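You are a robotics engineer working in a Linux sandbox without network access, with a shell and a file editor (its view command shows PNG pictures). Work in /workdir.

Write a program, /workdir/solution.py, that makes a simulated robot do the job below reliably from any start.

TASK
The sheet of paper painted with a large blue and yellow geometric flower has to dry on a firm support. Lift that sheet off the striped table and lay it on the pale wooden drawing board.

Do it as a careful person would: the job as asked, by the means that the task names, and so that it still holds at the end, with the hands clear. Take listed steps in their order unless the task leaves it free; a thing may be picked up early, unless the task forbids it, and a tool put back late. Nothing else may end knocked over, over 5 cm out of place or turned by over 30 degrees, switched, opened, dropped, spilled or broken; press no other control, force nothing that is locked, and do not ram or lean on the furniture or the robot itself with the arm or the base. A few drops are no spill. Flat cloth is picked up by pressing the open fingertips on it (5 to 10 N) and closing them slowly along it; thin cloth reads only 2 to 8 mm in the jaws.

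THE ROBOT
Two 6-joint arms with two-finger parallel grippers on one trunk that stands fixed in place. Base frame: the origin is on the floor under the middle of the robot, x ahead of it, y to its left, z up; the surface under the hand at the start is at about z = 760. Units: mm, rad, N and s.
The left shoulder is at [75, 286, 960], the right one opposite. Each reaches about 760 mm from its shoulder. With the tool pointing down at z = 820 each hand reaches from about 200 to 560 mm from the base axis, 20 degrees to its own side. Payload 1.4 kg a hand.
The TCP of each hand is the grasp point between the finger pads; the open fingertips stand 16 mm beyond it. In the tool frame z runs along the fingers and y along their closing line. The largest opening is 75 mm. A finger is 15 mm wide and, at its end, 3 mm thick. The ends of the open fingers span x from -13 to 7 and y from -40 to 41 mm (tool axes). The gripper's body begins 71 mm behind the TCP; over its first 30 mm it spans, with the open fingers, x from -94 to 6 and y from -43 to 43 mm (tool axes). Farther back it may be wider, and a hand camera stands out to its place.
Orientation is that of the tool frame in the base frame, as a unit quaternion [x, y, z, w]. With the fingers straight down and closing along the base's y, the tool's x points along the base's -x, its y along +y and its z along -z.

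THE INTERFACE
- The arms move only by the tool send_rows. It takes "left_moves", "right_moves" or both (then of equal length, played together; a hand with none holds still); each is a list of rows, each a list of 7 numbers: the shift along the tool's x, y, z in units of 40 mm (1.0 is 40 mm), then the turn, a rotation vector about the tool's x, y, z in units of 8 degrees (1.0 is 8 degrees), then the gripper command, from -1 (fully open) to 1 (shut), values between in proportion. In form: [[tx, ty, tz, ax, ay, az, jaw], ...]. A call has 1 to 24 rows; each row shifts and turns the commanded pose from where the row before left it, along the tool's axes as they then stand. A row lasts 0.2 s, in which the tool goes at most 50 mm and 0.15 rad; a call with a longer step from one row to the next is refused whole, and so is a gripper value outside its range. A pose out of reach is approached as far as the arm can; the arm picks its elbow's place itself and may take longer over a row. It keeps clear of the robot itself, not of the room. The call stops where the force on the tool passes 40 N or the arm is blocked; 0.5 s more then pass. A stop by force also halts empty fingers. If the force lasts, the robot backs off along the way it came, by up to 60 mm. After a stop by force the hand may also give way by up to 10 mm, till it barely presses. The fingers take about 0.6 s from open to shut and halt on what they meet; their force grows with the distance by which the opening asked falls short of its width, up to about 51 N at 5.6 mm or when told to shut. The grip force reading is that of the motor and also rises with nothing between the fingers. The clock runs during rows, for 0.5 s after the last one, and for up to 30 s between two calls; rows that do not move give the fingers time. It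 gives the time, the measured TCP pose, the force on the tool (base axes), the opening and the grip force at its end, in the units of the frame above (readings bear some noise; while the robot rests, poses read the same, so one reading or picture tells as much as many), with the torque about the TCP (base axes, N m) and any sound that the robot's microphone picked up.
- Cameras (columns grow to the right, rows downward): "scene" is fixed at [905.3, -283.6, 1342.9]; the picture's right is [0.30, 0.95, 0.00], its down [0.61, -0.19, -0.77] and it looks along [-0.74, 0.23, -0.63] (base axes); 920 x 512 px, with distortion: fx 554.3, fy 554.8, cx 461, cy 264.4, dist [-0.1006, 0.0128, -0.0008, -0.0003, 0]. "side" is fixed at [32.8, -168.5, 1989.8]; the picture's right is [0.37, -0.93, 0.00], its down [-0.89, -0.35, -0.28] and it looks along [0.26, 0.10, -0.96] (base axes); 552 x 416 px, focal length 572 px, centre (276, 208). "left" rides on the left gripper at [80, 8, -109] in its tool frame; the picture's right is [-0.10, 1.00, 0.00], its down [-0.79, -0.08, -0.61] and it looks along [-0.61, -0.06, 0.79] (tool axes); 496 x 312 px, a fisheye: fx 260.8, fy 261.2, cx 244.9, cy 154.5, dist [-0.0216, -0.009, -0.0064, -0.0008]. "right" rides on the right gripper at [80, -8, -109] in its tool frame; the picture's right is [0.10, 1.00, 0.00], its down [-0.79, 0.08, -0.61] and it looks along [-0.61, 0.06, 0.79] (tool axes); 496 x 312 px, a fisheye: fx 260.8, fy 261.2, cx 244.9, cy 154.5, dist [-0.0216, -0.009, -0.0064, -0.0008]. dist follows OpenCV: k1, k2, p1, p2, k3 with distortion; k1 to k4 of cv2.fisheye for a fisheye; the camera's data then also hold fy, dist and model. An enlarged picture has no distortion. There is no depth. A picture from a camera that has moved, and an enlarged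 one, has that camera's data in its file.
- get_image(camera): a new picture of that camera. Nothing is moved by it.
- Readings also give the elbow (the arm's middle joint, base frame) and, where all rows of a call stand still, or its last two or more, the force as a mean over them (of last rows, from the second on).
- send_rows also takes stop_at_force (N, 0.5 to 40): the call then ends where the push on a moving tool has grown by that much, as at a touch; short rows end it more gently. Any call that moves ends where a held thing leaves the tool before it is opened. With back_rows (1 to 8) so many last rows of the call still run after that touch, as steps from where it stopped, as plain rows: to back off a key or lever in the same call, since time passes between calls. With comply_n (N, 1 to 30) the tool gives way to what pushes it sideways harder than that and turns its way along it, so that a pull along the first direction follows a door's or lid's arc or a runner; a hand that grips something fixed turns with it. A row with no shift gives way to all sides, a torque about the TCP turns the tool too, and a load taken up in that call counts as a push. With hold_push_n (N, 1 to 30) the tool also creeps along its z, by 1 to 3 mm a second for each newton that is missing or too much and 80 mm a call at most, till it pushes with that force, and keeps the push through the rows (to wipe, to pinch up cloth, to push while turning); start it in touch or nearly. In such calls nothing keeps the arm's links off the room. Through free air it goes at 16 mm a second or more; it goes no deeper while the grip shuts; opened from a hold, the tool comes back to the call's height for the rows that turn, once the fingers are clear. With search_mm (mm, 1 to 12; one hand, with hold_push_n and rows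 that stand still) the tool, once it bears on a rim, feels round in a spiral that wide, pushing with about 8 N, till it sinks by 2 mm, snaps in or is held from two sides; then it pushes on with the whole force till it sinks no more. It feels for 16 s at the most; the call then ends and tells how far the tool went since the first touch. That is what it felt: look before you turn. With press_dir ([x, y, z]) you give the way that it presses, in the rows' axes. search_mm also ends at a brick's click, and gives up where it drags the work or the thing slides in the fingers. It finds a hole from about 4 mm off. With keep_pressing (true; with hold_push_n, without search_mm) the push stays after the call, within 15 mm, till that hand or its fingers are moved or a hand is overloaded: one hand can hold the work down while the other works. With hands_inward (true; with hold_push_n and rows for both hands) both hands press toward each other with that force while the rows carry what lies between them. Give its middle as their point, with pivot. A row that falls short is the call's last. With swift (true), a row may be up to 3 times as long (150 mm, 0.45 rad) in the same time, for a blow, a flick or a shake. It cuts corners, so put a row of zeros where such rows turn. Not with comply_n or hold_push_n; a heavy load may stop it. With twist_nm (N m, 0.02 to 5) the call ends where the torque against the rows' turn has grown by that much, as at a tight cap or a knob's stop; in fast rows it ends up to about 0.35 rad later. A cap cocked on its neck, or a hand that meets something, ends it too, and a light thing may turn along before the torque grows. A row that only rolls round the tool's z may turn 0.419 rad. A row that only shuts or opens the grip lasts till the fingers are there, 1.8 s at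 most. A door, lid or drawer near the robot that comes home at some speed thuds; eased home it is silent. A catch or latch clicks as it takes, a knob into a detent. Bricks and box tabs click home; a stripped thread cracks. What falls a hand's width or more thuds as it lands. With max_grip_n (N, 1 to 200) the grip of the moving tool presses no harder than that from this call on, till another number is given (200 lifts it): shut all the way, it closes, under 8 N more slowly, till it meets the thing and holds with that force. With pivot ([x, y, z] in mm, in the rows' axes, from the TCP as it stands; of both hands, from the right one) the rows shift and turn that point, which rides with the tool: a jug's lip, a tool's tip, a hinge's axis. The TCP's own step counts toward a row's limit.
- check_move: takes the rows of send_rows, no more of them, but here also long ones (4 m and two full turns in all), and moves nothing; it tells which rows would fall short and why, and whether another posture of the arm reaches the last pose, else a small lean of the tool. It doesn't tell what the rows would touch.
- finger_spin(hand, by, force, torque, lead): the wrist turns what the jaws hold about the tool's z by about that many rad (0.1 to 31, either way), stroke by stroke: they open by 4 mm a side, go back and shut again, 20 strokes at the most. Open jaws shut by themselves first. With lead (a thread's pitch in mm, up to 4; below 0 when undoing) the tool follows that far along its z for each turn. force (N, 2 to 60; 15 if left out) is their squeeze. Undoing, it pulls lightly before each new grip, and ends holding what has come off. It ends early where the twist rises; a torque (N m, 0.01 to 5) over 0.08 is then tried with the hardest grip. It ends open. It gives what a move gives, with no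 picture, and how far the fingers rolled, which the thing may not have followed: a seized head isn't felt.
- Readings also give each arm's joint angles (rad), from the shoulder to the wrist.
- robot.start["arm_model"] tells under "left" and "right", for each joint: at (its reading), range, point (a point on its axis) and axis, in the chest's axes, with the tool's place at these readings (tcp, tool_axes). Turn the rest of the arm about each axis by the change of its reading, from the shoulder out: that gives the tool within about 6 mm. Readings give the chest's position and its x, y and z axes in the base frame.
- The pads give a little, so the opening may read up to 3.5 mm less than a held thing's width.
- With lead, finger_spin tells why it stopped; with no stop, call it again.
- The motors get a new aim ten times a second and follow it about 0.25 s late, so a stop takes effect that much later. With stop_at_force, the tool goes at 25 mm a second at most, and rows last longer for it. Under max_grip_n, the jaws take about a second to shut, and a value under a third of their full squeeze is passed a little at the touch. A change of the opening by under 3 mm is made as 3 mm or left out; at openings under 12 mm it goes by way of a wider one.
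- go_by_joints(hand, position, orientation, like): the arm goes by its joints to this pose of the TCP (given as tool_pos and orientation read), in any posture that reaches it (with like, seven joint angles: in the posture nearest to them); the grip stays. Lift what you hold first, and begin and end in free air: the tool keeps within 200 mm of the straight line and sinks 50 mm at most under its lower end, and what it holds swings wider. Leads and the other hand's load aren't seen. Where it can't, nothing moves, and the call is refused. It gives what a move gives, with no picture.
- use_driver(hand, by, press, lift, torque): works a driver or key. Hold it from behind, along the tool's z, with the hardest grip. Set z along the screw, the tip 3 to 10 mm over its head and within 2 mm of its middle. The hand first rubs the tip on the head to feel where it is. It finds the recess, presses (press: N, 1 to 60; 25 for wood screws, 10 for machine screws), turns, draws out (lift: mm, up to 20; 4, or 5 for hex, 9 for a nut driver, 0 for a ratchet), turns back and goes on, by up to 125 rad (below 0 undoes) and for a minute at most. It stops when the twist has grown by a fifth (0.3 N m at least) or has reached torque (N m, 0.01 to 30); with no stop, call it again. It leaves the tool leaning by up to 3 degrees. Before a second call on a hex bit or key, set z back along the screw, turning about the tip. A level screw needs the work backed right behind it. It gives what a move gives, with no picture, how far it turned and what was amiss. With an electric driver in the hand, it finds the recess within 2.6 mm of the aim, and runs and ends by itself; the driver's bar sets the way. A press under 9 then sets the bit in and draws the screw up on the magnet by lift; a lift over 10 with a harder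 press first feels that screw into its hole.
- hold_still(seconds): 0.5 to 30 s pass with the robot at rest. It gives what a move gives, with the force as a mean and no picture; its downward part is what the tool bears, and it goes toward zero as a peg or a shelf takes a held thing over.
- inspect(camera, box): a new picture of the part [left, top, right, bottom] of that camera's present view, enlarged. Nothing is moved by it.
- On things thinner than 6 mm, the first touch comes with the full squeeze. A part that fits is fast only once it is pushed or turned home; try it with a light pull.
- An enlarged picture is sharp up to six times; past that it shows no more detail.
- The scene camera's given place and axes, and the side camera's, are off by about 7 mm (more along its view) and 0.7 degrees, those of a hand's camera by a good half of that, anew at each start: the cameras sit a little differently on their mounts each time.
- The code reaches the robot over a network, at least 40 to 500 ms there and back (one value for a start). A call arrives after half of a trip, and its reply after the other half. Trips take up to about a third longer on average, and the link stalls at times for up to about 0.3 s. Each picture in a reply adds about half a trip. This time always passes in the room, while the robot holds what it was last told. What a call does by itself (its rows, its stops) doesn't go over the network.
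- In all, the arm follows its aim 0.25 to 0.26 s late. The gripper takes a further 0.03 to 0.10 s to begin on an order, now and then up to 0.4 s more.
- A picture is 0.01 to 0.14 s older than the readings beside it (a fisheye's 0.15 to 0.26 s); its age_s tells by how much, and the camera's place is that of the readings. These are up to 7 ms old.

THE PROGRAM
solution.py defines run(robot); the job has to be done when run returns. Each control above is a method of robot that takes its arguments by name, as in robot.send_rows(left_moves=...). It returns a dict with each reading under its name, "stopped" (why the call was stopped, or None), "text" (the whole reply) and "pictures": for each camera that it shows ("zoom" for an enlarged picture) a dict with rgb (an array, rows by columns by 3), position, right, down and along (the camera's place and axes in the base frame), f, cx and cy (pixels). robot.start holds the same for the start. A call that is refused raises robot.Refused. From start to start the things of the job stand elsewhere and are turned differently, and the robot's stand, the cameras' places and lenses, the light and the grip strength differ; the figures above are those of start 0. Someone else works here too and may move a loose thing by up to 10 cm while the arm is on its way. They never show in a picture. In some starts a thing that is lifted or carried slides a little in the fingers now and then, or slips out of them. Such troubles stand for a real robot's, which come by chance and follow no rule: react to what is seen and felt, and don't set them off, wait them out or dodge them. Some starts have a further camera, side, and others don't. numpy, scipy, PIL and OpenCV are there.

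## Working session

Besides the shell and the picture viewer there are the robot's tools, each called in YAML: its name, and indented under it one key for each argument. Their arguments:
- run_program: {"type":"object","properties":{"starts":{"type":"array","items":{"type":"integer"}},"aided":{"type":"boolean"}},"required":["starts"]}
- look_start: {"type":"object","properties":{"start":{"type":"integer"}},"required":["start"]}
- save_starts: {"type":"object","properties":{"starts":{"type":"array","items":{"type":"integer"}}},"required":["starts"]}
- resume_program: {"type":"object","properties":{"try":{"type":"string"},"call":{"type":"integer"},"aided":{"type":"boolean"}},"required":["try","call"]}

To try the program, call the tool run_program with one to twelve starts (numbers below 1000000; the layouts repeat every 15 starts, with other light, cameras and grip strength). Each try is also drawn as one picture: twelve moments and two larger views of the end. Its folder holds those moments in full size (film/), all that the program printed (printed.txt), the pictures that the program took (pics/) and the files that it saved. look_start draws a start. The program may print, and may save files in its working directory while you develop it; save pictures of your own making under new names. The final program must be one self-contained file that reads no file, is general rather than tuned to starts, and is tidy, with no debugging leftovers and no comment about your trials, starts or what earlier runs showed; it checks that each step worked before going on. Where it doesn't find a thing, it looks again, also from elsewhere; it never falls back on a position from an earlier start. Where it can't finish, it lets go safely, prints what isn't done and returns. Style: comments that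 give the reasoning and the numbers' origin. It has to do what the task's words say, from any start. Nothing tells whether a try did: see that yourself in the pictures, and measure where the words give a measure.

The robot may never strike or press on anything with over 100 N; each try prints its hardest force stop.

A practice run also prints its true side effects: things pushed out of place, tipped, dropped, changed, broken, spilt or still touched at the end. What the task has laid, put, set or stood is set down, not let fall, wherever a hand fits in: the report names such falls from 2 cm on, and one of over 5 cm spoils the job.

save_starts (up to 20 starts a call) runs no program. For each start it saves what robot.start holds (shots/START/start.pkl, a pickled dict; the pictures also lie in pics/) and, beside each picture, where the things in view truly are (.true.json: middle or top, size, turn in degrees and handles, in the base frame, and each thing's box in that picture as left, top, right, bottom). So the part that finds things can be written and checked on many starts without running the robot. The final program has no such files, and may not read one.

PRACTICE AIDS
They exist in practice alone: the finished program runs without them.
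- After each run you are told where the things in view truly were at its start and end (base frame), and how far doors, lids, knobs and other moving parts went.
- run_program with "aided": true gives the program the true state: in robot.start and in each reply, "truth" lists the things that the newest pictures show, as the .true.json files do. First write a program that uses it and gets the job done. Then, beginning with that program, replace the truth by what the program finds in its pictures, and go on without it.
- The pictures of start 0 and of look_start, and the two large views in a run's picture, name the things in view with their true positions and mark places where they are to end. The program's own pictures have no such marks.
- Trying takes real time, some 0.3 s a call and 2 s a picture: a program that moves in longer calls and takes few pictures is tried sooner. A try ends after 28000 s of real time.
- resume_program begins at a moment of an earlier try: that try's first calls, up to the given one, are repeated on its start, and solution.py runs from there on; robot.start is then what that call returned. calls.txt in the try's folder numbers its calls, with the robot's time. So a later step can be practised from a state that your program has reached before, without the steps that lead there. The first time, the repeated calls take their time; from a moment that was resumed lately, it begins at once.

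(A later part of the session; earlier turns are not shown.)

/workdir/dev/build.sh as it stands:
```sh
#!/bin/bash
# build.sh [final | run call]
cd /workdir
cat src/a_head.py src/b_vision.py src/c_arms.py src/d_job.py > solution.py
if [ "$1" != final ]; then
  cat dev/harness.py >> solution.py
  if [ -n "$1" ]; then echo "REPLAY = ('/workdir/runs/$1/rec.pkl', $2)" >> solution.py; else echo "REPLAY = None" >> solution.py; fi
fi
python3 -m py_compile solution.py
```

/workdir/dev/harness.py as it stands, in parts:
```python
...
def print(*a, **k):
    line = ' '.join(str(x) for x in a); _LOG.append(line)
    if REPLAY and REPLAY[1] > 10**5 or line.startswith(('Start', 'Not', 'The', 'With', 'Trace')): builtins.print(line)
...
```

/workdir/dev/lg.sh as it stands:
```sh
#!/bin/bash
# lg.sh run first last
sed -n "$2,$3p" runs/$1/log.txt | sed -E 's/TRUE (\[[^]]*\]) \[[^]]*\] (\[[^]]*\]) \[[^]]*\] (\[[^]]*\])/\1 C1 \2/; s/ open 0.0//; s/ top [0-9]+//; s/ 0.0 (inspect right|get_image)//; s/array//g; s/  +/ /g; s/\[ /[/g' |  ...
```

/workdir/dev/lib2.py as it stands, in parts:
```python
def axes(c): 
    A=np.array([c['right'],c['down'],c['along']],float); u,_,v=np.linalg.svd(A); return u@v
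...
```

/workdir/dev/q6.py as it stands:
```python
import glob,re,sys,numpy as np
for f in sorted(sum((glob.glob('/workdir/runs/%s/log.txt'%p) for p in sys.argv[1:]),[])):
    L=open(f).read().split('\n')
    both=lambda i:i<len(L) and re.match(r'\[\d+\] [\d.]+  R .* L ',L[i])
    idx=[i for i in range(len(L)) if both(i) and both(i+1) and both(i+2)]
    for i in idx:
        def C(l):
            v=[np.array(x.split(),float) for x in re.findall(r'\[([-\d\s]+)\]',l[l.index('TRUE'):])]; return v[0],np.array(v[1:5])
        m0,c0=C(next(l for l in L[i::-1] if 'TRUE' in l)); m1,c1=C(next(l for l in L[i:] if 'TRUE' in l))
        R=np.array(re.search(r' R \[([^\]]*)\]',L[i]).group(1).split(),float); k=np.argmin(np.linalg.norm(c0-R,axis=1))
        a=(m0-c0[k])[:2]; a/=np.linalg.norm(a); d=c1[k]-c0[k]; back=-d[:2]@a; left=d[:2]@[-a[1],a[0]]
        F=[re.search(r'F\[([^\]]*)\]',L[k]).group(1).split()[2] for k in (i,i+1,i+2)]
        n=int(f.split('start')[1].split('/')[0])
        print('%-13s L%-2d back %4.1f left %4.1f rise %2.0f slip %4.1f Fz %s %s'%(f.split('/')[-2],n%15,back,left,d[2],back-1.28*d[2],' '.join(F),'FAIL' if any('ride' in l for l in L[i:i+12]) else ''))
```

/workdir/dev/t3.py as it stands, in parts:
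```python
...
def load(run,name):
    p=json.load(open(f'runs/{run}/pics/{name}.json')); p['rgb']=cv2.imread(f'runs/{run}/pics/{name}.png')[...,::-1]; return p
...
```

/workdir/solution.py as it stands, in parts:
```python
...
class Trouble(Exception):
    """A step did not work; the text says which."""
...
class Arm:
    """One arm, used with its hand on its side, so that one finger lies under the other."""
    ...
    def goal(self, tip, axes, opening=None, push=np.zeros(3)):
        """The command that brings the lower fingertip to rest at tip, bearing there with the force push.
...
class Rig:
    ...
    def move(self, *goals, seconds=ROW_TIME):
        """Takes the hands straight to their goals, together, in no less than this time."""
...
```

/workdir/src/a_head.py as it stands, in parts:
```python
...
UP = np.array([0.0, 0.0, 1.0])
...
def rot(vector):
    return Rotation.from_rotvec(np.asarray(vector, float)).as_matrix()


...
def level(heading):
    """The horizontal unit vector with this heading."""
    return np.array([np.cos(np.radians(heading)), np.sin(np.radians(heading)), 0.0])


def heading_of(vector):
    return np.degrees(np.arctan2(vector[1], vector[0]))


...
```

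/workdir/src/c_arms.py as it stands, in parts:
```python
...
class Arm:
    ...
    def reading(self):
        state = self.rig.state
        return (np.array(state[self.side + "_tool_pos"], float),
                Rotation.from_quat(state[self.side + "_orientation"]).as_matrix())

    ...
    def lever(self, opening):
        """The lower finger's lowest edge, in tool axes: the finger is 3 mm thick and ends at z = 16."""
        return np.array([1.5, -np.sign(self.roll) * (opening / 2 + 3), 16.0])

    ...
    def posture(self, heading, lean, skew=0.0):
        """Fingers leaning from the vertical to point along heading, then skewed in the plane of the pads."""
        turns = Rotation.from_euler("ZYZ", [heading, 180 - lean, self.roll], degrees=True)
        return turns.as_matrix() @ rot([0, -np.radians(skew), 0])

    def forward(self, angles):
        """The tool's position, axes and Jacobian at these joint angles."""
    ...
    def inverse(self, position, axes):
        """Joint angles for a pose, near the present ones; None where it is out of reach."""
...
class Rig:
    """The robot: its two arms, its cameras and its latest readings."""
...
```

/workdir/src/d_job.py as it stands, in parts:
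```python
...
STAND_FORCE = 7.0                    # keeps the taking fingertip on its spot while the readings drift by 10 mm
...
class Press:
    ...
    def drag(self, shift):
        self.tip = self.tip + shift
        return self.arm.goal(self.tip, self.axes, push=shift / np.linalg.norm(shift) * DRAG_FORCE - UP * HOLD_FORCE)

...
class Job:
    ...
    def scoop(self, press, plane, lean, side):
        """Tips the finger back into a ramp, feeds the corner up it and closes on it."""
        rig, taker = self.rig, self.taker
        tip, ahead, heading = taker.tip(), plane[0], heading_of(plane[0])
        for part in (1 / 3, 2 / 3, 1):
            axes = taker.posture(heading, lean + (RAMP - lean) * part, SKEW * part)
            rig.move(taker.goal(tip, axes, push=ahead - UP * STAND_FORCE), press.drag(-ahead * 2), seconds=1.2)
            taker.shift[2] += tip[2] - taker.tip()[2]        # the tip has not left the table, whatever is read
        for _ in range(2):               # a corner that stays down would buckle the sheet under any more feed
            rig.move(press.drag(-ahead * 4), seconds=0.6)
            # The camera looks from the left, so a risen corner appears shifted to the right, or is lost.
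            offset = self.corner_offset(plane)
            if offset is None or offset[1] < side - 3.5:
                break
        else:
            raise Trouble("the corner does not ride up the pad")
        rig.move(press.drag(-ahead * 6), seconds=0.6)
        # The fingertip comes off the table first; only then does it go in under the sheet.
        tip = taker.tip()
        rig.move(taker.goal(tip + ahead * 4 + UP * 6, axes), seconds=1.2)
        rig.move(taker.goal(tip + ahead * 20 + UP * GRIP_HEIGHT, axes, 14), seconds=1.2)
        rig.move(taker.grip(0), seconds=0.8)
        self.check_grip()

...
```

```bash
cd /workdir; cat > dev/q7.py <<'E'
import sys,pickle
exec(''.join(open('src/'+f).read() for f in ('a_head.py','b_vision.py','c_arms.py','d_job.py'))); np.set_printoptions(suppress=True,precision=1,linewidth=220)
for run_ in sys.argv[1:]:
    L=pickle.load(open('runs/%s/rec.pkl'%run_,'rb'))
    class R: start=L[0][2]
    j=Job(R); rig=j.rig; arm=j.taker; p,A=arm.aim; print(run_)
    both=[i for i in range(1,len(L)-2) if all(L[k][0]=='send_rows' and len(L[k][1])==2 for k in (i,i+1,i+2))][0]
    last=[i for i in range(both) if L[i][0]=='send_rows' and 'right_moves' in L[i][1]][-2:]
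    for i,(name,k,r) in enumerate(L[:both+3]):
        if name!='send_rows' or 'right_moves' not in k: continue
        for row in k['right_moves']:
            p=p+A@(np.array(row[:3])*40); A=A@rot(np.array(row[3:6])*np.radians(8))
        if i in last or i>=both:
            rig.state=r; q=arm.inverse(*arm.reading()); c=arm.inverse(p,A); pos,ax=arm.reading()
            J=arm.forward(q)[2]; lev=ax@arm.lever(50); Jt=J[:3]+np.cross(J[3:].T,lev).T
            print(' ',i,'q',np.degrees(q),'lag',(c-q)*1000,'tip',pos+lev,'cmd-tip',p+A@arm.lever(50)-pos-lev,'F',np.array(r['right_ft_force']))
    print('   dz/dq',Jt[2].round(),'da/dq',(level(47)@Jt).round())
print(np.degrees(arm.limits).T)
E
python3 dev/q7.py 033_start614 034_start14 034_start201 034_start4 031_start641
```

```text
033_start614
  19 q [17.9 57.5 67.5 38.7 83.9 59. ] lag [  1.   35.5  -2.4 -15.   -6.1  -5.3] tip [ 525.2 -104.   754.5] cmd-tip [ -3.4   0.3 -15.9] F [ 0.6 -0.9  5.4]
  20 q [17.8 58.5 65.7 40.7 84.1 59.1] lag [ 2.7 42.6 33.6  3.5 35.9 -2.9] tip [ 524.4 -105.3  753.8] cmd-tip [-19.4 -11.8 -29.7] F [-7.4 -3.2  6.6]
  26 q [17.  48.  90.  13.5 82.3 60.4] lag [ 0.2 24.4 20.9 49.3 23.2 -4.5] tip [ 526.7 -105.5  751.6] cmd-tip [-23.  -11.5 -21.5] F [5.  1.5 4.1]
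  27 q [ 16.5  43.4 106.4 -10.2  81.7  62.9] lag [-1.1 19.1 28.4 88.1 16.3 -8.1] tip [ 528.1 -105.8  750. ] cmd-tip [-33.3 -13.8 -27.7] F [5.9 2.5 0.7]
  28 q [ 16.   42.7 118.7 -32.1  81.8  66.4] lag [-0.8 26.6 34.  83.3  8.5 -9. ] tip [ 524.4 -108.   748.4] cmd-tip [-35.1 -12.5 -34.9] F [2.6 2.4 3.9]
   dz/dq [   0. -479. -300. -165.  -36.   28.] da/dq [ 209. -182. -348. -165.  -53.   35.]
034_start14
  23 q [18.5 57.1 68.1 39.1 84.5 59.8] lag [ -6.1  32.2  -2.7 -13.8   5.   -8.8] tip [ 520.5 -101.2  754.7] cmd-tip [ -0.7  -4.8 -14.7] F [0.1 0.5 4.7]
  24 q [18.7 57.5 67.5 39.8 84.7 59.7] lag [  0.1  51.2  14.3  21.2  38.2 -10. ] tip [ 519.  -100.3  754.2] cmd-tip [-18.3 -13.9 -29.1] F [-7.7 -2.4  8.2]
  32 q [18.1 47.5 90.5 14.2 83.5 61.3] lag [ 0.6 24.  24.9 40.8 19.9 -4.9] tip [ 520.8 -100.3  752.3] cmd-tip [-22.6 -11.  -21.5] F [7.6 3.  3. ]
  33 q [ 17.6  42.8 107.2 -10.1  82.7  63.6] lag [-0.  17.6 26.9 90.9 19.3 -8.4] tip [522.1 -99.7 750.2] cmd-tip [-32.8 -14.4 -26.9] F [6.3 1.8 1.6]
  34 q [ 17.6  41.9 119.6 -31.8  84.   67. ] lag [ -3.8  28.8  31.8  83.8   6.7 -10.7] tip [ 518.5 -101.9  748.8] cmd-tip [-34.3 -14.5 -35.3] F [4.2 1.6 2.9]
   dz/dq [   0. -477. -301. -166.  -32.   27.] da/dq [ 200. -184. -355. -169.  -54.   35.]
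034_start201
  19 q [11.9 51.7 78.8 31.7 80.3 55.7] lag [  1.7  21.2  13.6 -16.9   2.9  -2.9] tip [ 521.4 -150.   757.2] cmd-tip [ -5.2  -0.9 -12.9] F [ 0.  -0.6  4.6]
  20 q [11.8 52.4 77.5 33.2 80.5 55.5] lag [ 2.3 44.5 23.9 14.6 34.3 -9.4] tip [ 520.6 -151.5  756. ] cmd-tip [-20.7  -9.9 -27.7] F [-7.4 -0.8  8. ]
  28 q [10.5 43.8 98.   8.7 77.5 57.5] lag [ 2.  27.1 25.8 35.3 33.5 -7.8] tip [ 521.6 -151.5  756.9] cmd-tip [-22.8  -9.6 -23.4] F [5. 0. 6.]
  29 q [  9.6  40.  112.6 -13.4  75.8  60.4] lag [ 0.8 22.1 36.8 57.4 32.  -7. ] tip [ 521.5 -151.6  756.8] cmd-tip [-30.5 -10.6 -28.1] F [3.  0.1 3.8]
  30 q [  8.9  40.6 124.4 -37.6  75.3  65.7] lag [ -0.4  46.8  34.2  90.3  21.7 -21.4] tip [ 521.4 -151.9  756.5] cmd-tip [-40.6 -11.2 -44.7] F [ 0.8 -0.3  9. ]
   dz/dq [   0. -459. -287. -166.  -46.   31.] da/dq [ 236. -160. -318. -144.  -57.   34.]
034_start4
  19 q [10.6 59.7 61.9 36.4 80.2 55.5] lag [  4.1  22.4  18.9 -25.    5.    0.8] tip [ 577.7 -149.7  766. ] cmd-tip [ -4.8   0.4 -16. ] F [-9.7 -2.6  4.5]
  20 q [10.7 60.4 60.8 37.4 80.6 55.4] lag [ 3.  49.5 23.1 33.6 39.8 -9.4] tip [ 577.  -150.5  764. ] cmd-tip [-25.  -10.8 -34.1] F [-8.9 -1.5  6.7]
  28 q [ 9.5 49.9 84.2 13.2 77.7 57.1] lag [ 1.6 38.4 42.5  8.6 30.5 -1.5] tip [ 575.5 -151.3  768.9] cmd-tip [-24.1  -8.7 -34.1] F [ 5.8 -0.2  7.6]
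  29 q [  8.5  44.5 100.9  -9.2  75.6  60.7] lag [  4.   45.1  36.9  30.1  35.7 -11.3] tip [ 572.7 -151.9  772.6] cmd-tip [-28.2  -8.9 -39.4] F [ 3.1 -1.   7.9]
  30 q [  7.2  44.  113.4 -32.3  72.9  65.9] lag [ 15.2  69.6  29.2  56.   77.9 -23.3] tip [ 569.3 -152.4  773.5] cmd-tip [-32.8 -10.9 -56. ] F [-5.1 -4.5 15.5]
   dz/dq [   0. -504. -320. -171.  -47.   32.] da/dq [ 272. -143. -289. -133.  -54.   32.]
031_start641
  23 q [ 9.5 65.8 52.3 43.  77.1 53. ] lag [  3.8  14.1  13.8 -28.6   7.3   5.5] tip [ 580.7 -152.6  755.7] cmd-tip [ -0.3   1.  -10.5] F [-10.8  -1.7   3.6]
  24 q [ 9.3 66.5 51.  44.3 77.2 52.8] lag [ 3.7 50.3 25.6 19.7 38.3 -5.2] tip [ 580.3 -155.3  754.6] cmd-tip [-23.   -8.9 -34.5] F [-3.5 -1.   6.5]
  32 q [ 8.2 55.6 76.2 19.  74.8 54.8] lag [ 2.  23.9 40.5 24.4 34.4 -0.8] tip [ 581.4 -156.   753.5] cmd-tip [-24.2  -8.5 -27.2] F [6.  0.9 5.4]
  33 q [ 7.6 50.1 94.  -4.9 73.6 58.5] lag [ 1.1 25.7 25.5 86.2 31.3 -6.3] tip [ 582.3 -155.8  751.9] cmd-tip [-32.8  -9.4 -31.6] F [3.9 0.2 2.4]
  34 q [  7.2  48.8 106.4 -26.7  73.7  63.2] lag [ -1.2  24.3  29.4 111.9  22.8 -11.3] tip [ 582.2 -156.   750.9] cmd-tip [-37.5  -9.7 -38.5] F [5.7 2.3 1.7]
   dz/dq [   0. -516. -318. -160.  -49.   30.] da/dq [ 284. -161. -294. -143.  -60.   34.]
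[[-148.  -88.    2.  -88.    2. -118.]
 [ 173.  118.  175.   88.  178.  118.]]
```

```bash
cd /workdir; cat > dev/q8.py <<'E'
import sys,pickle,glob,re
exec(''.join(open('src/'+f).read() for f in ('a_head.py','b_vision.py','c_arms.py','d_job.py'))); np.set_printoptions(suppress=True,precision=1,linewidth=220)
out=[]
for d in sorted(sum((glob.glob('runs/'+p) for p in sys.argv[1:]),[])):
    try: L=pickle.load(open(d+'/rec.pkl','rb')); T=open(d+'/log.txt').read()
    except Exception: continue
    class R: start=L[0][2]
    rig=Rig(R); arm=rig.arms['right']
    both=[i for i in range(1,len(L)-2) if all(L[k][0]=='send_rows' and len(L[k][1])==2 for k in (i,i+1,i+2))]
    if not both: continue
    b=both[0]; last=[i for i in range(b) if L[i][0]=='send_rows' and 'right_moves' in L[i][1]][-1]
    m=re.findall(r'correct right \[([^\]]*)\] \[([^\]]*)\]',T[:T.index('[%d] '%b)])
    if not m: continue
    shift,tilt=(np.array(x.split(),float) for x in m[-1]); tips=[]
    for i in (last,b,b+1,b+2):
        rig.state=L[i][2]; pos,ax=arm.reading(); tips.append(pos+ax@arm.lever(50))
        if i==last: h=heading_of(ax[:,2])
    h=47; P=np.array([level(h),level(h+90),UP]); n=int(d.split('start')[1])
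    out.append((n%15,d[5:],P@tilt,P@(tips[3]-tips[0]),np.array([t[2]-tips[0][2] for t in tips[1:]]),tips[0][2]))
for o in sorted(out,key=lambda o:o[0]): print('L%-2d %-13s tilt(a,l,z) %s drift(a,l,z) %s dz %s z0 %.1f'%o)
X=np.array([o[2][1] for o in out]); Y=np.array([o[3][2] for o in out]); Z=np.array([o[5] for o in out]); print(np.corrcoef(X,Y)[0,1],np.polyfit(X,Y,1),np.std(Y),np.std(Y-np.polyval(np.polyfit(X,Y,1),X)),np.corrcoef(Z,Y)[0,1])
E
python3 dev/q8.py '02[7-9]_*' '03[0-4]_*'
```

```text
L0  028_start525  tilt(a,l,z) [-1.2  1.   5.3] drift(a,l,z) [-4.3  2.1  4.8] dz [2.5 4.  4.8] z0 762.8
L0  029_start525  tilt(a,l,z) [-1.   1.4  5.4] drift(a,l,z) [-4.   1.4  5. ] dz [3.1 4.5 5. ] z0 762.1
L0  030_start600  tilt(a,l,z) [-0.6  1.7  8.5] drift(a,l,z) [-4.7  1.3  4.1] dz [2.3 3.9 4.1] z0 762.9
L1  030_start601  tilt(a,l,z) [0.7 0.6 0.7] drift(a,l,z) [-2.1  0.7 -0.1] dz [ 0.8  0.9 -0.1] z0 759.7
L2  034_start2    tilt(a,l,z) [ 4.8  1.  -2.2] drift(a,l,z) [-1.3  1.7  4.1] dz [2.3 3.6 4.1] z0 758.0
L3  030_start603  tilt(a,l,z) [0.5 0.5 1.3] drift(a,l,z) [-2.2  0.1  0.5] dz [0.6 0.6 0.5] z0 759.8
L3  031_start618  tilt(a,l,z) [0.2 0.6 2.2] drift(a,l,z) [-2.6 -1.3  0.8] dz [1.  0.6 0.8] z0 759.4
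L4  029_start529  tilt(a,l,z) [ 4.6  3.2 -0.4] drift(a,l,z) [-7.   5.   9.1] dz [4.2 8.1 9.1] z0 764.3
L4  030_start604  tilt(a,l,z) [4.4 3.3 0.8] drift(a,l,z) [-6.6  5.2  9.1] dz [4.2 8.  9.1] z0 764.1
L4  032_start4    tilt(a,l,z) [3.1 2.9 0. ] drift(a,l,z) [-7.   4.5  8.9] dz [4.2 7.5 8.9] z0 764.1
L4  033_start529  tilt(a,l,z) [4.9 3.2 0.7] drift(a,l,z) [-7.   4.6  8.6] dz [4.  7.2 8.6] z0 765.0
L4  034_start4    tilt(a,l,z) [4.9 3.2 0.9] drift(a,l,z) [-6.6  4.4  9.5] dz [4.9 8.6 9.5] z0 764.0
L5  030_start605  tilt(a,l,z) [ 1.5 -0.2  0.2] drift(a,l,z) [-0.  -0.1 -1.2] dz [ 0.2 -0.2 -1.2] z0 757.0
L5  031_start620  tilt(a,l,z) [ 1.6 -0.4 -0.2] drift(a,l,z) [-0.2 -0.7 -1.3] dz [-0.2 -0.6 -1.3] z0 757.7
L6  032_start201  tilt(a,l,z) [ 2.3 -0.4  0.6] drift(a,l,z) [-0.1 -1.2  0.1] dz [0.8 1.  0.1] z0 756.2
L6  034_start201  tilt(a,l,z) [ 2.1 -0.2  0.2] drift(a,l,z) [ 0.3 -0.8  0.5] dz [0.9 0.9 0.5] z0 756.0
L9  028_start534  tilt(a,l,z) [4.2 1.6 0.9] drift(a,l,z) [-3.3  1.9  7.2] dz [3.2 6.2 7.2] z0 760.7
L11 028_start506  tilt(a,l,z) [ 1.4 -1.6 -0.4] drift(a,l,z) [ 0.3 -2.4 -4.1] dz [-1.2 -2.8 -4.1] z0 755.7
L11 029_start506  tilt(a,l,z) [ 1.6 -1.5 -0.1] drift(a,l,z) [-0.3 -2.1 -4.4] dz [-1.2 -3.2 -4.4] z0 755.8
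L11 030_start611  tilt(a,l,z) [ 1.5 -2.  -0.5] drift(a,l,z) [ 0.9 -2.2 -4.4] dz [-1.1 -3.2 -4.4] z0 755.5
L11 031_start611  tilt(a,l,z) [ 1.4 -2.4 -0.2] drift(a,l,z) [ 0.4 -1.6 -3.8] dz [-1.5 -3.  -3.8] z0 755.2
L11 031_start626  tilt(a,l,z) [ 1.3 -2.5 -0.2] drift(a,l,z) [ 0.9 -2.6 -3.8] dz [-0.6 -2.3 -3.8] z0 754.6
L11 031_start641  tilt(a,l,z) [ 1.4 -1.5 -1.2] drift(a,l,z) [ 0.8 -1.8 -3.8] dz [-1.1 -2.7 -3.8] z0 754.6
L11 031_start656  tilt(a,l,z) [ 1.3 -2.1 -0.3] drift(a,l,z) [ 0.5 -1.6 -3.9] dz [-1.2 -2.6 -3.9] z0 754.9
L12 030_start612  tilt(a,l,z) [ 1.   1.9 -0.2] drift(a,l,z) [-2.3  1.5  2.3] dz [1.7 2.1 2.3] z0 760.4
L12 031_start612  tilt(a,l,z) [ 0.9  2.1 -0.1] drift(a,l,z) [-3.2  0.8  2.1] dz [1.7 2.2 2.1] z0 760.4
L13 032_start103  tilt(a,l,z) [ 0.3  1.5 -0.9] drift(a,l,z) [-3.   1.5  1.4] dz [1.2 1.9 1.4] z0 761.0
L14 030_start614  tilt(a,l,z) [ 3.2 -3.4 -1.4] drift(a,l,z) [-2.2 -1.6 -6.1] dz [-2.3 -4.5 -6.1] z0 754.3
L14 032_start14   tilt(a,l,z) [ 3.5 -4.  -1.7] drift(a,l,z) [-1.6 -1.2 -5.4] dz [-1.7 -3.9 -5.4] z0 754.2
L14 033_start14   tilt(a,l,z) [ 3.4 -4.2 -1.5] drift(a,l,z) [-0.8 -2.5 -5.7] dz [-1.6 -3.8 -5.7] z0 754.2
L14 033_start614  tilt(a,l,z) [ 3.3 -3.2 -1.4] drift(a,l,z) [-2.  -1.8 -5.4] dz [-2.1 -3.8 -5.4] z0 753.8
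L14 034_start14   tilt(a,l,z) [ 3.5 -3.9 -1.7] drift(a,l,z) [-1.5 -0.8 -5.4] dz [-1.9 -4.  -5.4] z0 754.2
0.9450250078757586 [2.1 0.8] 5.0628635441944585 1.655546582122344 0.9448125157204005
```

```bash
cd /workdir; cat >> dev/q8.py <<'E'
P=np.array([level(47),level(137),UP]); dz=(arm.posture(47,52,15)-arm.posture(47,22,0))[:,2]
Xs=np.array([-P@((rot(np.radians(P.T@o[2]))-np.eye(3))@dz) for o in out]); Ys=np.array([o[3] for o in out]); ok=np.array([o[0]!=14 for o in out])
print('FIT')
for k in range(3):
    c=np.polyfit(Xs[ok,k],Ys[ok,k],1); print('FIT',k,c,np.std(Ys[ok,k]).round(1),np.std(Ys[ok,k]-np.polyval(c,Xs[ok,k])).round(1))
seen=set()
for o,x in sorted(zip(out,Xs),key=lambda t:t[0][0]):
    if o[0] not in seen: seen.add(o[0]); print('FIT L%d'%o[0],'pred',x*230,'obs',o[3],'res',o[3]-x*230)
print('FIT wrist',[np.linalg.norm(np.cross(arm.first_position-p,h)).round() for p,h in zip(arm.pivots,arm.hinges)])
E
python3 dev/q8.py '02[7-9]_*' '03[0-4]_*' | grep FIT
```

```text
FIT
FIT 0 [144.8  -1.5] 2.7 1.5
FIT 1 [10.7  0.6] 2.4 2.4
FIT 2 [245.3  -1.3] 4.7 1.9
FIT L0 pred [ -6.4 -10.2   0.5] obs [-4.3  2.1  4.8] res [ 2.1 12.3  4.3]
FIT L1 pred [-1.5 -0.2  1.6] obs [-2.1  0.7 -0.1] res [-0.5  1.  -1.8]
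FIT L2 pred [1.1 9.5 7. ] obs [-1.3  1.7  4.1] res [-2.4 -7.8 -2.9]
FIT L3 pred [-2.  -1.4  1.3] obs [-2.2  0.1  0.5] res [-0.2  1.4 -0.7]
FIT L4 pred [-3.6  6.4 10.2] obs [-7.   5.   9.1] res [-3.4 -1.4 -1.1]
FIT L5 pred [0.  1.7 1.3] obs [-0.  -0.1 -1.2] res [-0.1 -1.8 -2.5]
FIT L6 pred [-0.2  2.   1.8] obs [-0.1 -1.2  0.1] res [ 0.  -3.2 -1.7]
FIT L9 pred [-3.   4.   7.1] obs [-3.3  1.9  7.2] res [-0.2 -2.1  0.1]
FIT L11 pred [ 2.6  2.4 -1. ] obs [ 0.3 -2.4 -4.1] res [-2.3 -4.9 -3.1]
FIT L12 pred [-2.2  1.6  4. ] obs [-2.3  1.5  2.3] res [-0.1 -0.  -1.7]
FIT L13 pred [-1.   1.8  2.6] obs [-3.   1.5  1.4] res [-2.  -0.3 -1.2]
FIT L14 pred [ 6.2  6.4 -1.6] obs [-2.2 -1.6 -6.1] res [-8.4 -8.  -4.5]
FIT wrist [np.float64(305.0), np.float64(284.0), np.float64(326.0), np.float64(242.0), np.float64(169.0), np.float64(44.0)]
```

```bash
cd /workdir; cp solution.py dev/final_v33.py; cp -r src dev/src_v33; python3 - <<'E'
p='src/d_job.py'; s=open(p).read()
a='''            rig.move(taker.goal(tip, axes, push=ahead - UP * STAND_FORCE), press.drag(-ahead * 2), seconds=1.2)
'''
b='''            # A tip that reads too low has its wrist's pitch misread. As the hand tips, that draws it back
            # along the fingers by about 0.7 of the height's error, and it would slip away from the corner.
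            beyond = axes[:, 2] * 0.7 * max(taker.shift[2], 0)
            rig.move(taker.goal(tip + beyond, axes, push=ahead - UP * STAND_FORCE), press.drag(-ahead * 2), seconds=1.2)
'''
assert a in s; open(p,'w').write(s.replace(a,b))
E
dev/build.sh; awk 'length>120{print FILENAME": "FNR": "length}' src/*
```

```text
(no output)
```

run_program:
  starts: [614,704,14,641,201]
  aided: true

```text
start 614: the program ran to its end; ended at 65 s after 54 calls; force stops 0; side effects: none; picture: runs/036_start614/film.png
truly, at the start (base frame, mm): flower painting middle [593.0, -20.0, 761.0], its own corners [[514.0, 62.0, 762.0], [525.0, -107.0, 763.0], [670.0, -100.0, 762.0], [664.0, 65.0, 762.0]], 0% lying open; drawing board middle [337.0, 221.0, 763.0], turned 84.0 degrees; paper towel middle [520.0, -195.0, 760.0], its own corners [[467.0, -114.0, 761.0], [440.0, -251.0, 760.0], [573.0, -277.0, 760.0], [599.0, -139.0, 761.0]], 0% lying open; mixing flap middle [540.0, -265.0, 772.0], turned to 180.0 degrees (shut 0.0, open 180.0); bronze pan middle [611.0, -175.0, 767.0], turned -90.0 degrees; copper pan middle [611.0, -191.0, 767.0], turned -90.0 degrees; deep gold pan middle [611.0, -207.0, 767.0], turned -90.0 degrees; olive pan middle [633.0, -175.0, 767.0], turned -90.0 degrees; pearl pink pan middle [611.0, -223.0, 767.0], turned -90.0 degrees; sap green pan middle [633.0, -191.0, 767.0], turned -90.0 degrees; pale gold pan middle [611.0, -239.0, 767.0], turned -90.0 degrees; forest green pan middle [633.0, -207.0, 767.0], turned -90.0 degrees; bright gold pan middle [611.0, -255.0, 767.0], turned -90.0 degrees; indigo pan middle [633.0, -223.0, 767.0], turned -90.0 degrees; silver pan middle [610.0, -271.0, 767.0], turned -90.0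 degrees; black pan middle [662.0, -175.0, 767.0], turned -90.0 degrees
truly, at the end (base frame, mm): flower painting middle [319.0, 218.0, 767.0], its own corners [[224.0, 156.0, 768.0], [391.0, 135.0, 769.0], [412.0, 279.0, 768.0], [249.0, 304.0, 768.0]], 0% lying open; drawing board middle [337.0, 221.0, 763.0], turned 84.0 degrees; paper towel middle [520.0, -195.0, 760.0], its own corners [[467.0, -114.0, 761.0], [440.0, -251.0, 760.0], [573.0, -277.0, 760.0], [599.0, -139.0, 761.0]], 0% lying open; mixing flap middle [540.0, -265.0, 772.0], turned to 180.0 degrees (shut 0.0, open 180.0); blank sheet middle [525.0, 540.0, 760.0], its own corners [[445.0, 617.0, 761.0], [456.0, 452.0, 761.0], [606.0, 463.0, 761.0], [594.0, 627.0, 761.0]], 0% lying open; pearl pink pan middle [611.0, -223.0, 767.0], turned -90.0 degrees; deep gold pan middle [611.0, -207.0, 767.0], turned -90.0 degrees; pale gold pan middle [611.0, -239.0, 767.0], turned -90.0 degrees; copper pan middle [611.0, -191.0, 767.0], turned -90.0 degrees; bright gold pan middle [611.0, -255.0, 767.0], turned -90.0 degrees; bronze pan middle [611.0, -175.0, 767.0], turned -90.0 degrees; silver pan middle [610.0, -271.0, 767.0], turned -90.0 degrees; pearl blue pan middle [610.0, -287.0, 767.0], turned -90.0 degrees; pearl green pan middle [610.0, -303.0, 767.0], turned -90.0 degrees; mixing dish middle [495.0, -460.0, 767.0], turned -87.0 degrees; forest green pan middle [633.0, -207.0, 767.0], turned -90.0 degrees
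truly, parts that move: mixing flap turns from 0 (shut) to 180 (open) degrees: 180 at the start, 180 to 180 on the way, 180 at the end
The pick: heading 48 pull 8 leans 20 45
The painting lies on the drawing board.

start 704: the program ran to its end; ended at 66 s after 60 calls; force stops 0; side effects: none; picture: runs/036_start704/film.png
truly, at the start (base frame, mm): flower painting middle [593.0, -20.0, 761.0], its own corners [[514.0, 62.0, 762.0], [525.0, -106.0, 763.0], [670.0, -100.0, 762.0], [664.0, 65.0, 762.0]], 0% lying open; drawing board middle [337.0, 221.0, 763.0], turned 84.0 degrees; paper towel middle [520.0, -195.0, 760.0], its own corners [[467.0, -114.0, 761.0], [440.0, -251.0, 760.0], [573.0, -277.0, 760.0], [599.0, -139.0, 761.0]], 0% lying open; mixing flap middle [540.0, -265.0, 772.0], turned to 180.0 degrees (shut 0.0, open 180.0); bronze pan middle [611.0, -175.0, 767.0], turned -90.0 degrees; copper pan middle [611.0, -191.0, 767.0], turned -90.0 degrees; deep gold pan middle [611.0, -207.0, 767.0], turned -90.0 degrees; pearl pink pan middle [611.0, -223.0, 767.0], turned -90.0 degrees; olive pan middle [633.0, -175.0, 767.0], turned -90.0 degrees; pale gold pan middle [611.0, -239.0, 767.0], turned -90.0 degrees; sap green pan middle [633.0, -191.0, 767.0], turned -90.0 degrees; forest green pan middle [633.0, -207.0, 767.0], turned -90.0 degrees; bright gold pan middle [611.0, -255.0, 767.0], turned -90.0 degrees; indigo pan middle [633.0, -223.0, 767.0], turned -90.0 degrees; silver pan middle [611.0, -271.0, 767.0], turned -90.0 degrees; viridian pan middle [633.0, -239.0, 767.0], turned -90.0 degrees
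truly, at the end (base frame, mm): flower painting middle [331.0, 217.0, 767.0], its own corners [[233.0, 159.0, 768.0], [400.0, 130.0, 769.0], [427.0, 273.0, 768.0], [265.0, 306.0, 768.0]], 0% lying open; drawing board middle [337.0, 221.0, 763.0], turned 84.0 degrees; paper towel middle [520.0, -195.0, 760.0], its own corners [[467.0, -114.0, 761.0], [440.0, -251.0, 760.0], [573.0, -277.0, 760.0], [599.0, -139.0, 761.0]], 0% lying open; mixing flap middle [540.0, -265.0, 772.0], turned to 180.0 degrees (shut 0.0, open 180.0); blank sheet middle [525.0, 540.0, 760.0], its own corners [[444.0, 617.0, 761.0], [456.0, 452.0, 761.0], [606.0, 463.0, 761.0], [594.0, 628.0, 761.0]], 0% lying open; pearl pink pan middle [611.0, -223.0, 767.0], turned -90.0 degrees; deep gold pan middle [611.0, -207.0, 767.0], turned -90.0 degrees; pale gold pan middle [611.0, -239.0, 767.0], turned -90.0 degrees; copper pan middle [611.0, -191.0, 767.0], turned -90.0 degrees; bright gold pan middle [611.0, -255.0, 767.0], turned -90.0 degrees; bronze pan middle [611.0, -175.0, 767.0], turned -90.0 degrees; silver pan middle [611.0, -271.0, 767.0], turned -90.0 degrees; pearl blue pan middle [610.0, -287.0, 767.0], turned -90.0 degrees; pearl green pan middle [610.0, -303.0, 767.0], turned -90.0 degrees; mixing dish middle [495.0, -460.0, 767.0], turned -87.0 degrees; forest green pan middle [633.0, -207.0, 767.0], turned -90.0 degrees
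truly, parts that move: mixing flap turns from 0 (shut) to 180 (open) degrees: 180 at the start, 180 to 180 on the way, 180 at the end
The pick: heading 48 pull 8 leans 20 45
The painting lies on the drawing board.

start 14: the program ran to its end; ended at 67 s after 60 calls; force stops 0; side effects: none; picture: runs/036_start14/film.png
truly, at the start (base frame, mm): flower painting middle [593.0, -20.0, 761.0], its own corners [[514.0, 62.0, 762.0], [525.0, -106.0, 763.0], [670.0, -100.0, 762.0], [664.0, 65.0, 762.0]], 0% lying open; drawing board middle [337.0, 221.0, 763.0], turned 84.0 degrees; paper towel middle [520.0, -195.0, 760.0], its own corners [[467.0, -114.0, 761.0], [440.0, -251.0, 760.0], [573.0, -277.0, 760.0], [599.0, -139.0, 761.0]], 0% lying open; mixing flap middle [540.0, -265.0, 772.0], turned to 180.0 degrees (shut 0.0, open 180.0); bronze pan middle [611.0, -175.0, 767.0], turned -90.0 degrees; copper pan middle [611.0, -191.0, 767.0], turned -90.0 degrees; deep gold pan middle [611.0, -207.0, 767.0], turned -90.0 degrees; pearl pink pan middle [611.0, -223.0, 767.0], turned -90.0 degrees; olive pan middle [633.0, -175.0, 767.0], turned -90.0 degrees; pale gold pan middle [611.0, -239.0, 767.0], turned -90.0 degrees; sap green pan middle [633.0, -191.0, 767.0], turned -90.0 degrees; forest green pan middle [633.0, -207.0, 767.0], turned -90.0 degrees; bright gold pan middle [611.0, -255.0, 767.0], turned -90.0 degrees; indigo pan middle [633.0, -223.0, 767.0], turned -90.0 degrees; silver pan middle [611.0, -271.0, 767.0], turned -90.0 degrees; viridian pan middle [633.0, -239.0, 767.0], turned -90.0 degrees
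truly, at the end (base frame, mm): flower painting middle [332.0, 218.0, 767.0], its own corners [[229.0, 168.0, 768.0], [393.0, 126.0, 769.0], [432.0, 266.0, 768.0], [273.0, 312.0, 768.0]], 0% lying open; drawing board middle [337.0, 221.0, 763.0], turned 84.0 degrees; paper towel middle [520.0, -195.0, 760.0], its own corners [[467.0, -114.0, 761.0], [440.0, -251.0, 760.0], [573.0, -277.0, 760.0], [599.0, -139.0, 761.0]], 0% lying open; mixing flap middle [540.0, -265.0, 772.0], turned to 180.0 degrees (shut 0.0, open 180.0); blank sheet middle [525.0, 540.0, 760.0], its own corners [[444.0, 617.0, 761.0], [456.0, 452.0, 761.0], [606.0, 463.0, 761.0], [594.0, 628.0, 761.0]], 0% lying open; pearl pink pan middle [611.0, -223.0, 767.0], turned -90.0 degrees; deep gold pan middle [611.0, -207.0, 767.0], turned -90.0 degrees; pale gold pan middle [611.0, -239.0, 767.0], turned -90.0 degrees; copper pan middle [611.0, -191.0, 767.0], turned -90.0 degrees; bright gold pan middle [611.0, -255.0, 767.0], turned -90.0 degrees; bronze pan middle [611.0, -175.0, 767.0], turned -90.0 degrees; silver pan middle [611.0, -271.0, 767.0], turned -90.0 degrees; pearl blue pan middle [610.0, -287.0, 767.0], turned -90.0 degrees; pearl green pan middle [610.0, -303.0, 767.0], turned -90.0 degrees; mixing dish middle [495.0, -460.0, 767.0], turned -87.0 degrees; forest green pan middle [633.0, -207.0, 767.0], turned -90.0 degrees
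truly, parts that move: mixing flap turns from 0 (shut) to 180 (open) degrees: 180 at the start, 180 to 180 on the way, 180 at the end
The pick: heading 47 pull 8 leans 20 45
The painting lies on the drawing board.

start 641: the program ran to its end; ended at 80 s after 62 calls; force stops 0; side effects: none; picture: runs/036_start641/film.png
truly, at the start (base frame, mm): flower painting middle [643.0, -70.0, 761.0], its own corners [[564.0, 12.0, 762.0], [575.0, -157.0, 763.0], [720.0, -150.0, 762.0], [714.0, 15.0, 762.0]], 0% lying open; drawing board middle [363.0, 99.0, 763.0], turned -67.0 degrees; paper towel middle [570.0, -245.0, 760.0], its own corners [[517.0, -164.0, 761.0], [490.0, -301.0, 760.0], [623.0, -327.0, 760.0], [649.0, -189.0, 761.0]], 0% lying open; mixing flap middle [590.0, -315.0, 772.0], turned to 180.0 degrees (shut 0.0, open 180.0); bronze pan middle [661.0, -225.0, 767.0], turned -90.0 degrees; copper pan middle [661.0, -241.0, 767.0], turned -90.0 degrees; deep gold pan middle [661.0, -257.0, 767.0], turned -90.0 degrees; pearl pink pan middle [661.0, -273.0, 767.0], turned -90.0 degrees; pale gold pan middle [661.0, -289.0, 767.0], turned -90.0 degrees; olive pan middle [683.0, -225.0, 767.0], turned -90.0 degrees; sap green pan middle [683.0, -241.0, 767.0], turned -90.0 degrees; bright gold pan middle [661.0, -305.0, 767.0], turned -90.0 degrees; forest green pan middle [683.0, -257.0, 767.0], turned -90.0 degrees; indigo pan middle [683.0, -273.0, 767.0], turned -90.0 degrees; silver pan middle [660.0, -321.0, 767.0], turned -90.0 degrees; viridian pan middle [683.0, -289.0, 767.0], turned -90.0 degrees
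truly, at the end (base frame, mm): flower painting middle [360.0, 112.0, 767.0], its own corners [[255.0, 154.0, 768.0], [334.0, 5.0, 769.0], [464.0, 71.0, 768.0], [390.0, 219.0, 768.0]], 0% lying open; drawing board middle [363.0, 99.0, 763.0], turned -67.0 degrees; paper towel middle [570.0, -245.0, 760.0], its own corners [[517.0, -164.0, 761.0], [490.0, -301.0, 760.0], [623.0, -327.0, 760.0], [649.0, -189.0, 761.0]], 0% lying open; mixing flap middle [590.0, -315.0, 772.0], turned to 180.0 degrees (shut 0.0, open 180.0); blank sheet middle [575.0, 490.0, 760.0], its own corners [[495.0, 567.0, 761.0], [506.0, 402.0, 761.0], [656.0, 413.0, 761.0], [644.0, 577.0, 761.0]], 0% lying open; bronze pan middle [661.0, -225.0, 767.0], turned -90.0 degrees; copper pan middle [661.0, -241.0, 767.0], turned -90.0 degrees; deep gold pan middle [661.0, -257.0, 767.0], turned -90.0 degrees; pearl pink pan middle [661.0, -273.0, 767.0], turned -90.0 degrees; pale gold pan middle [661.0, -289.0, 767.0], turned -90.0 degrees; bright gold pan middle [661.0, -305.0, 767.0], turned -90.0 degrees; silver pan middle [660.0, -321.0, 767.0], turned -90.0 degrees; pearl blue pan middle [660.0, -337.0, 767.0], turned -90.0 degrees; olive pan middle [683.0, -225.0, 767.0], turned -90.0 degrees; sap green pan middle [683.0, -241.0, 767.0], turned -90.0 degrees; forest green pan middle [683.0, -257.0, 767.0], turned -90.0 degrees
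truly, parts that move: mixing flap turns from 0 (shut) to 180 (open) degrees: 180 at the start, 180 to 180 on the way, 180 at the end
The pick: heading 47 pull 16 leans 24 60
The painting lies on the drawing board.

start 201: the program ran to its end; ended at 67 s after 55 calls; force stops 0; side effects: none; picture: runs/036_start201/film.png
truly, at the start (base frame, mm): flower painting middle [593.0, -70.0, 761.0], its own corners [[514.0, 12.0, 762.0], [525.0, -157.0, 763.0], [670.0, -150.0, 762.0], [664.0, 15.0, 762.0]], 0% lying open; drawing board middle [338.0, 184.0, 763.0], turned 4.0 degrees; paper towel middle [520.0, -245.0, 760.0], its own corners [[467.0, -164.0, 761.0], [440.0, -301.0, 760.0], [573.0, -327.0, 760.0], [599.0, -189.0, 761.0]], 0% lying open; mixing flap middle [540.0, -315.0, 772.0], turned to 180.0 degrees (shut 0.0, open 180.0); bronze pan middle [611.0, -225.0, 767.0], turned -90.0 degrees; copper pan middle [611.0, -241.0, 767.0], turned -90.0 degrees; deep gold pan middle [611.0, -257.0, 767.0], turned -90.0 degrees; pearl pink pan middle [611.0, -273.0, 767.0], turned -90.0 degrees; olive pan middle [633.0, -225.0, 767.0], turned -90.0 degrees; pan tray middle [647.0, -315.0, 768.0], turned -90.0 degrees
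truly, at the end (base frame, mm): flower painting middle [335.0, 184.0, 767.0], its own corners [[240.0, 122.0, 768.0], [408.0, 101.0, 769.0], [428.0, 245.0, 768.0], [265.0, 270.0, 768.0]], 0% lying open; drawing board middle [338.0, 184.0, 763.0], turned 4.0 degrees; paper towel middle [520.0, -245.0, 760.0], its own corners [[467.0, -164.0, 761.0], [440.0, -301.0, 760.0], [573.0, -327.0, 760.0], [599.0, -189.0, 761.0]], 0% lying open; mixing flap middle [540.0, -315.0, 772.0], turned to 180.0 degrees (shut 0.0, open 180.0); blank sheet middle [525.0, 490.0, 760.0], its own corners [[445.0, 567.0, 761.0], [456.0, 402.0, 761.0], [606.0, 413.0, 761.0], [594.0, 577.0, 761.0]], 0% lying open; bronze pan middle [611.0, -225.0, 767.0], turned -90.0 degrees; copper pan middle [611.0, -241.0, 767.0], turned -90.0 degrees; deep gold pan middle [611.0, -257.0, 767.0], turned -90.0 degrees; pearl pink pan middle [611.0, -273.0, 767.0], turned -90.0 degrees; pale gold pan middle [611.0, -289.0, 767.0], turned -90.0 degrees; bright gold pan middle [611.0, -305.0, 767.0], turned -90.0 degrees; silver pan middle [610.0, -321.0, 767.0], turned -90.0 degrees; pearl blue pan middle [610.0, -337.0, 767.0], turned -90.0 degrees; olive pan middle [633.0, -225.0, 767.0], turned -90.0 degrees; sap green pan middle [633.0, -241.0, 767.0], turned -90.0 degrees; forest green pan middle [633.0, -257.0, 767.0], turned -90.0 degrees
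truly, parts that move: mixing flap turns from 0 (shut) to 180 (open) degrees: 180 at the start, 180 to 180 on the way, 180 at the end
The pick: heading 47 pull 8 leans 20 45
The painting lies on the drawing board.
```

```bash
cd /workdir; python3 dev/q6.py '036_*'; python3 dev/q8.py '036_*' | grep -v FIT | head -5; for r in 036_start614 036_start704; do dev/lg.sh $r 1 200 110 | grep -A7 -E "w 1?[0-9]\.[0-9]/[3-9][0-9]" | head -0; done
```

```text
036_start14   L14 back 12.7 left  1.1 rise  9 slip  1.2 Fz 7.2 8.1 11.3 
036_start201  L6  back 11.8 left  2.2 rise  9 slip  0.3 Fz 6.9 6.3 10. 
036_start614  L14 back  9.8 left  1.1 rise  8 slip -0.4 Fz 5.5 6. 10.7 
036_start641  L11 back  9.8 left  2.1 rise  8 slip -0.5 Fz 6.4 6.6 6. 
036_start704  L14 back 11.4 left  0.3 rise  9 slip -0.1 Fz 6.4 6.9 9.6 
L6  036_start201  tilt(a,l,z) [ 2.4 -0.8  1.1] drift(a,l,z) [ 0.6 -0.2 -0.2] dz [ 0.2  0.4 -0.2] z0 756.6
L11 036_start641  tilt(a,l,z) [ 1.6 -2.  -0.7] drift(a,l,z) [ 2.2 -1.5 -3.7] dz [-1.  -2.4 -3.7] z0 754.5
L14 036_start14   tilt(a,l,z) [ 3.5 -4.3 -1.4] drift(a,l,z) [ 4.5 -1.6 -6.6] dz [-2.2 -4.3 -6.6] z0 754.3
L14 036_start614  tilt(a,l,z) [ 3.1 -3.  -1.7] drift(a,l,z) [ 4.9 -1.5 -7. ] dz [-2.5 -4.5 -7. ] z0 753.8
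L14 036_start704  tilt(a,l,z) [ 4.  -3.8 -1.1] drift(a,l,z) [ 4.9 -0.7 -6.6] dz [-2.3 -4.3 -6.6] z0 754.5
```

```bash
cd /workdir; cp -r src dev/src_v34; cat > dev/faults4.py <<'E'

# ---- development only: extra joint offsets between the readings and the truth
DELTA = {}
_reading, _goal, _move = Arm.reading, Arm.goal, Rig.move
def _conv(s, p, A, sign):
    q = s.inverse(p, A)
    if q is None: raise Trouble('emulation: out of reach')
    return s.forward(q + sign * DELTA[s.side])[:2]
def reading(s):
    return _conv(s, *_reading(s), -1) if hasattr(s, 'camera_axes') else _reading(s)
def goal(s, *a, **k):
    _, p, A, o = _goal(s, *a, **k)
    return (s, *_conv(s, p, A, 1), o)
def move(s, *a, **k):
    try: _move(s, *a, **k)
    except Trouble:
        for arm in s.arms.values(): arm.aim = _reading(arm)
        raise
Arm.reading, Arm.goal, Rig.move = reading, goal, move
_run2 = run
def run(robot):
    start = robot.start if robot else pickle.load(open(REPLAY[0], 'rb'))[0][2]
    rng = np.random.default_rng(int(start['pictures']['scene']['rgb'].sum()))
    for side in ('right', 'left'): DELTA[side] = np.radians(rng.normal(0, [.5, .5, .5, 2, 2, 2]))
    print('The offsets', *[np.degrees(d) for d in DELTA.values()])
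    _run2(robot)
E
dev/build.sh && cat dev/faults4.py >> solution.py && python3 -m py_compile solution.py && echo ok
```

```text
ok
```

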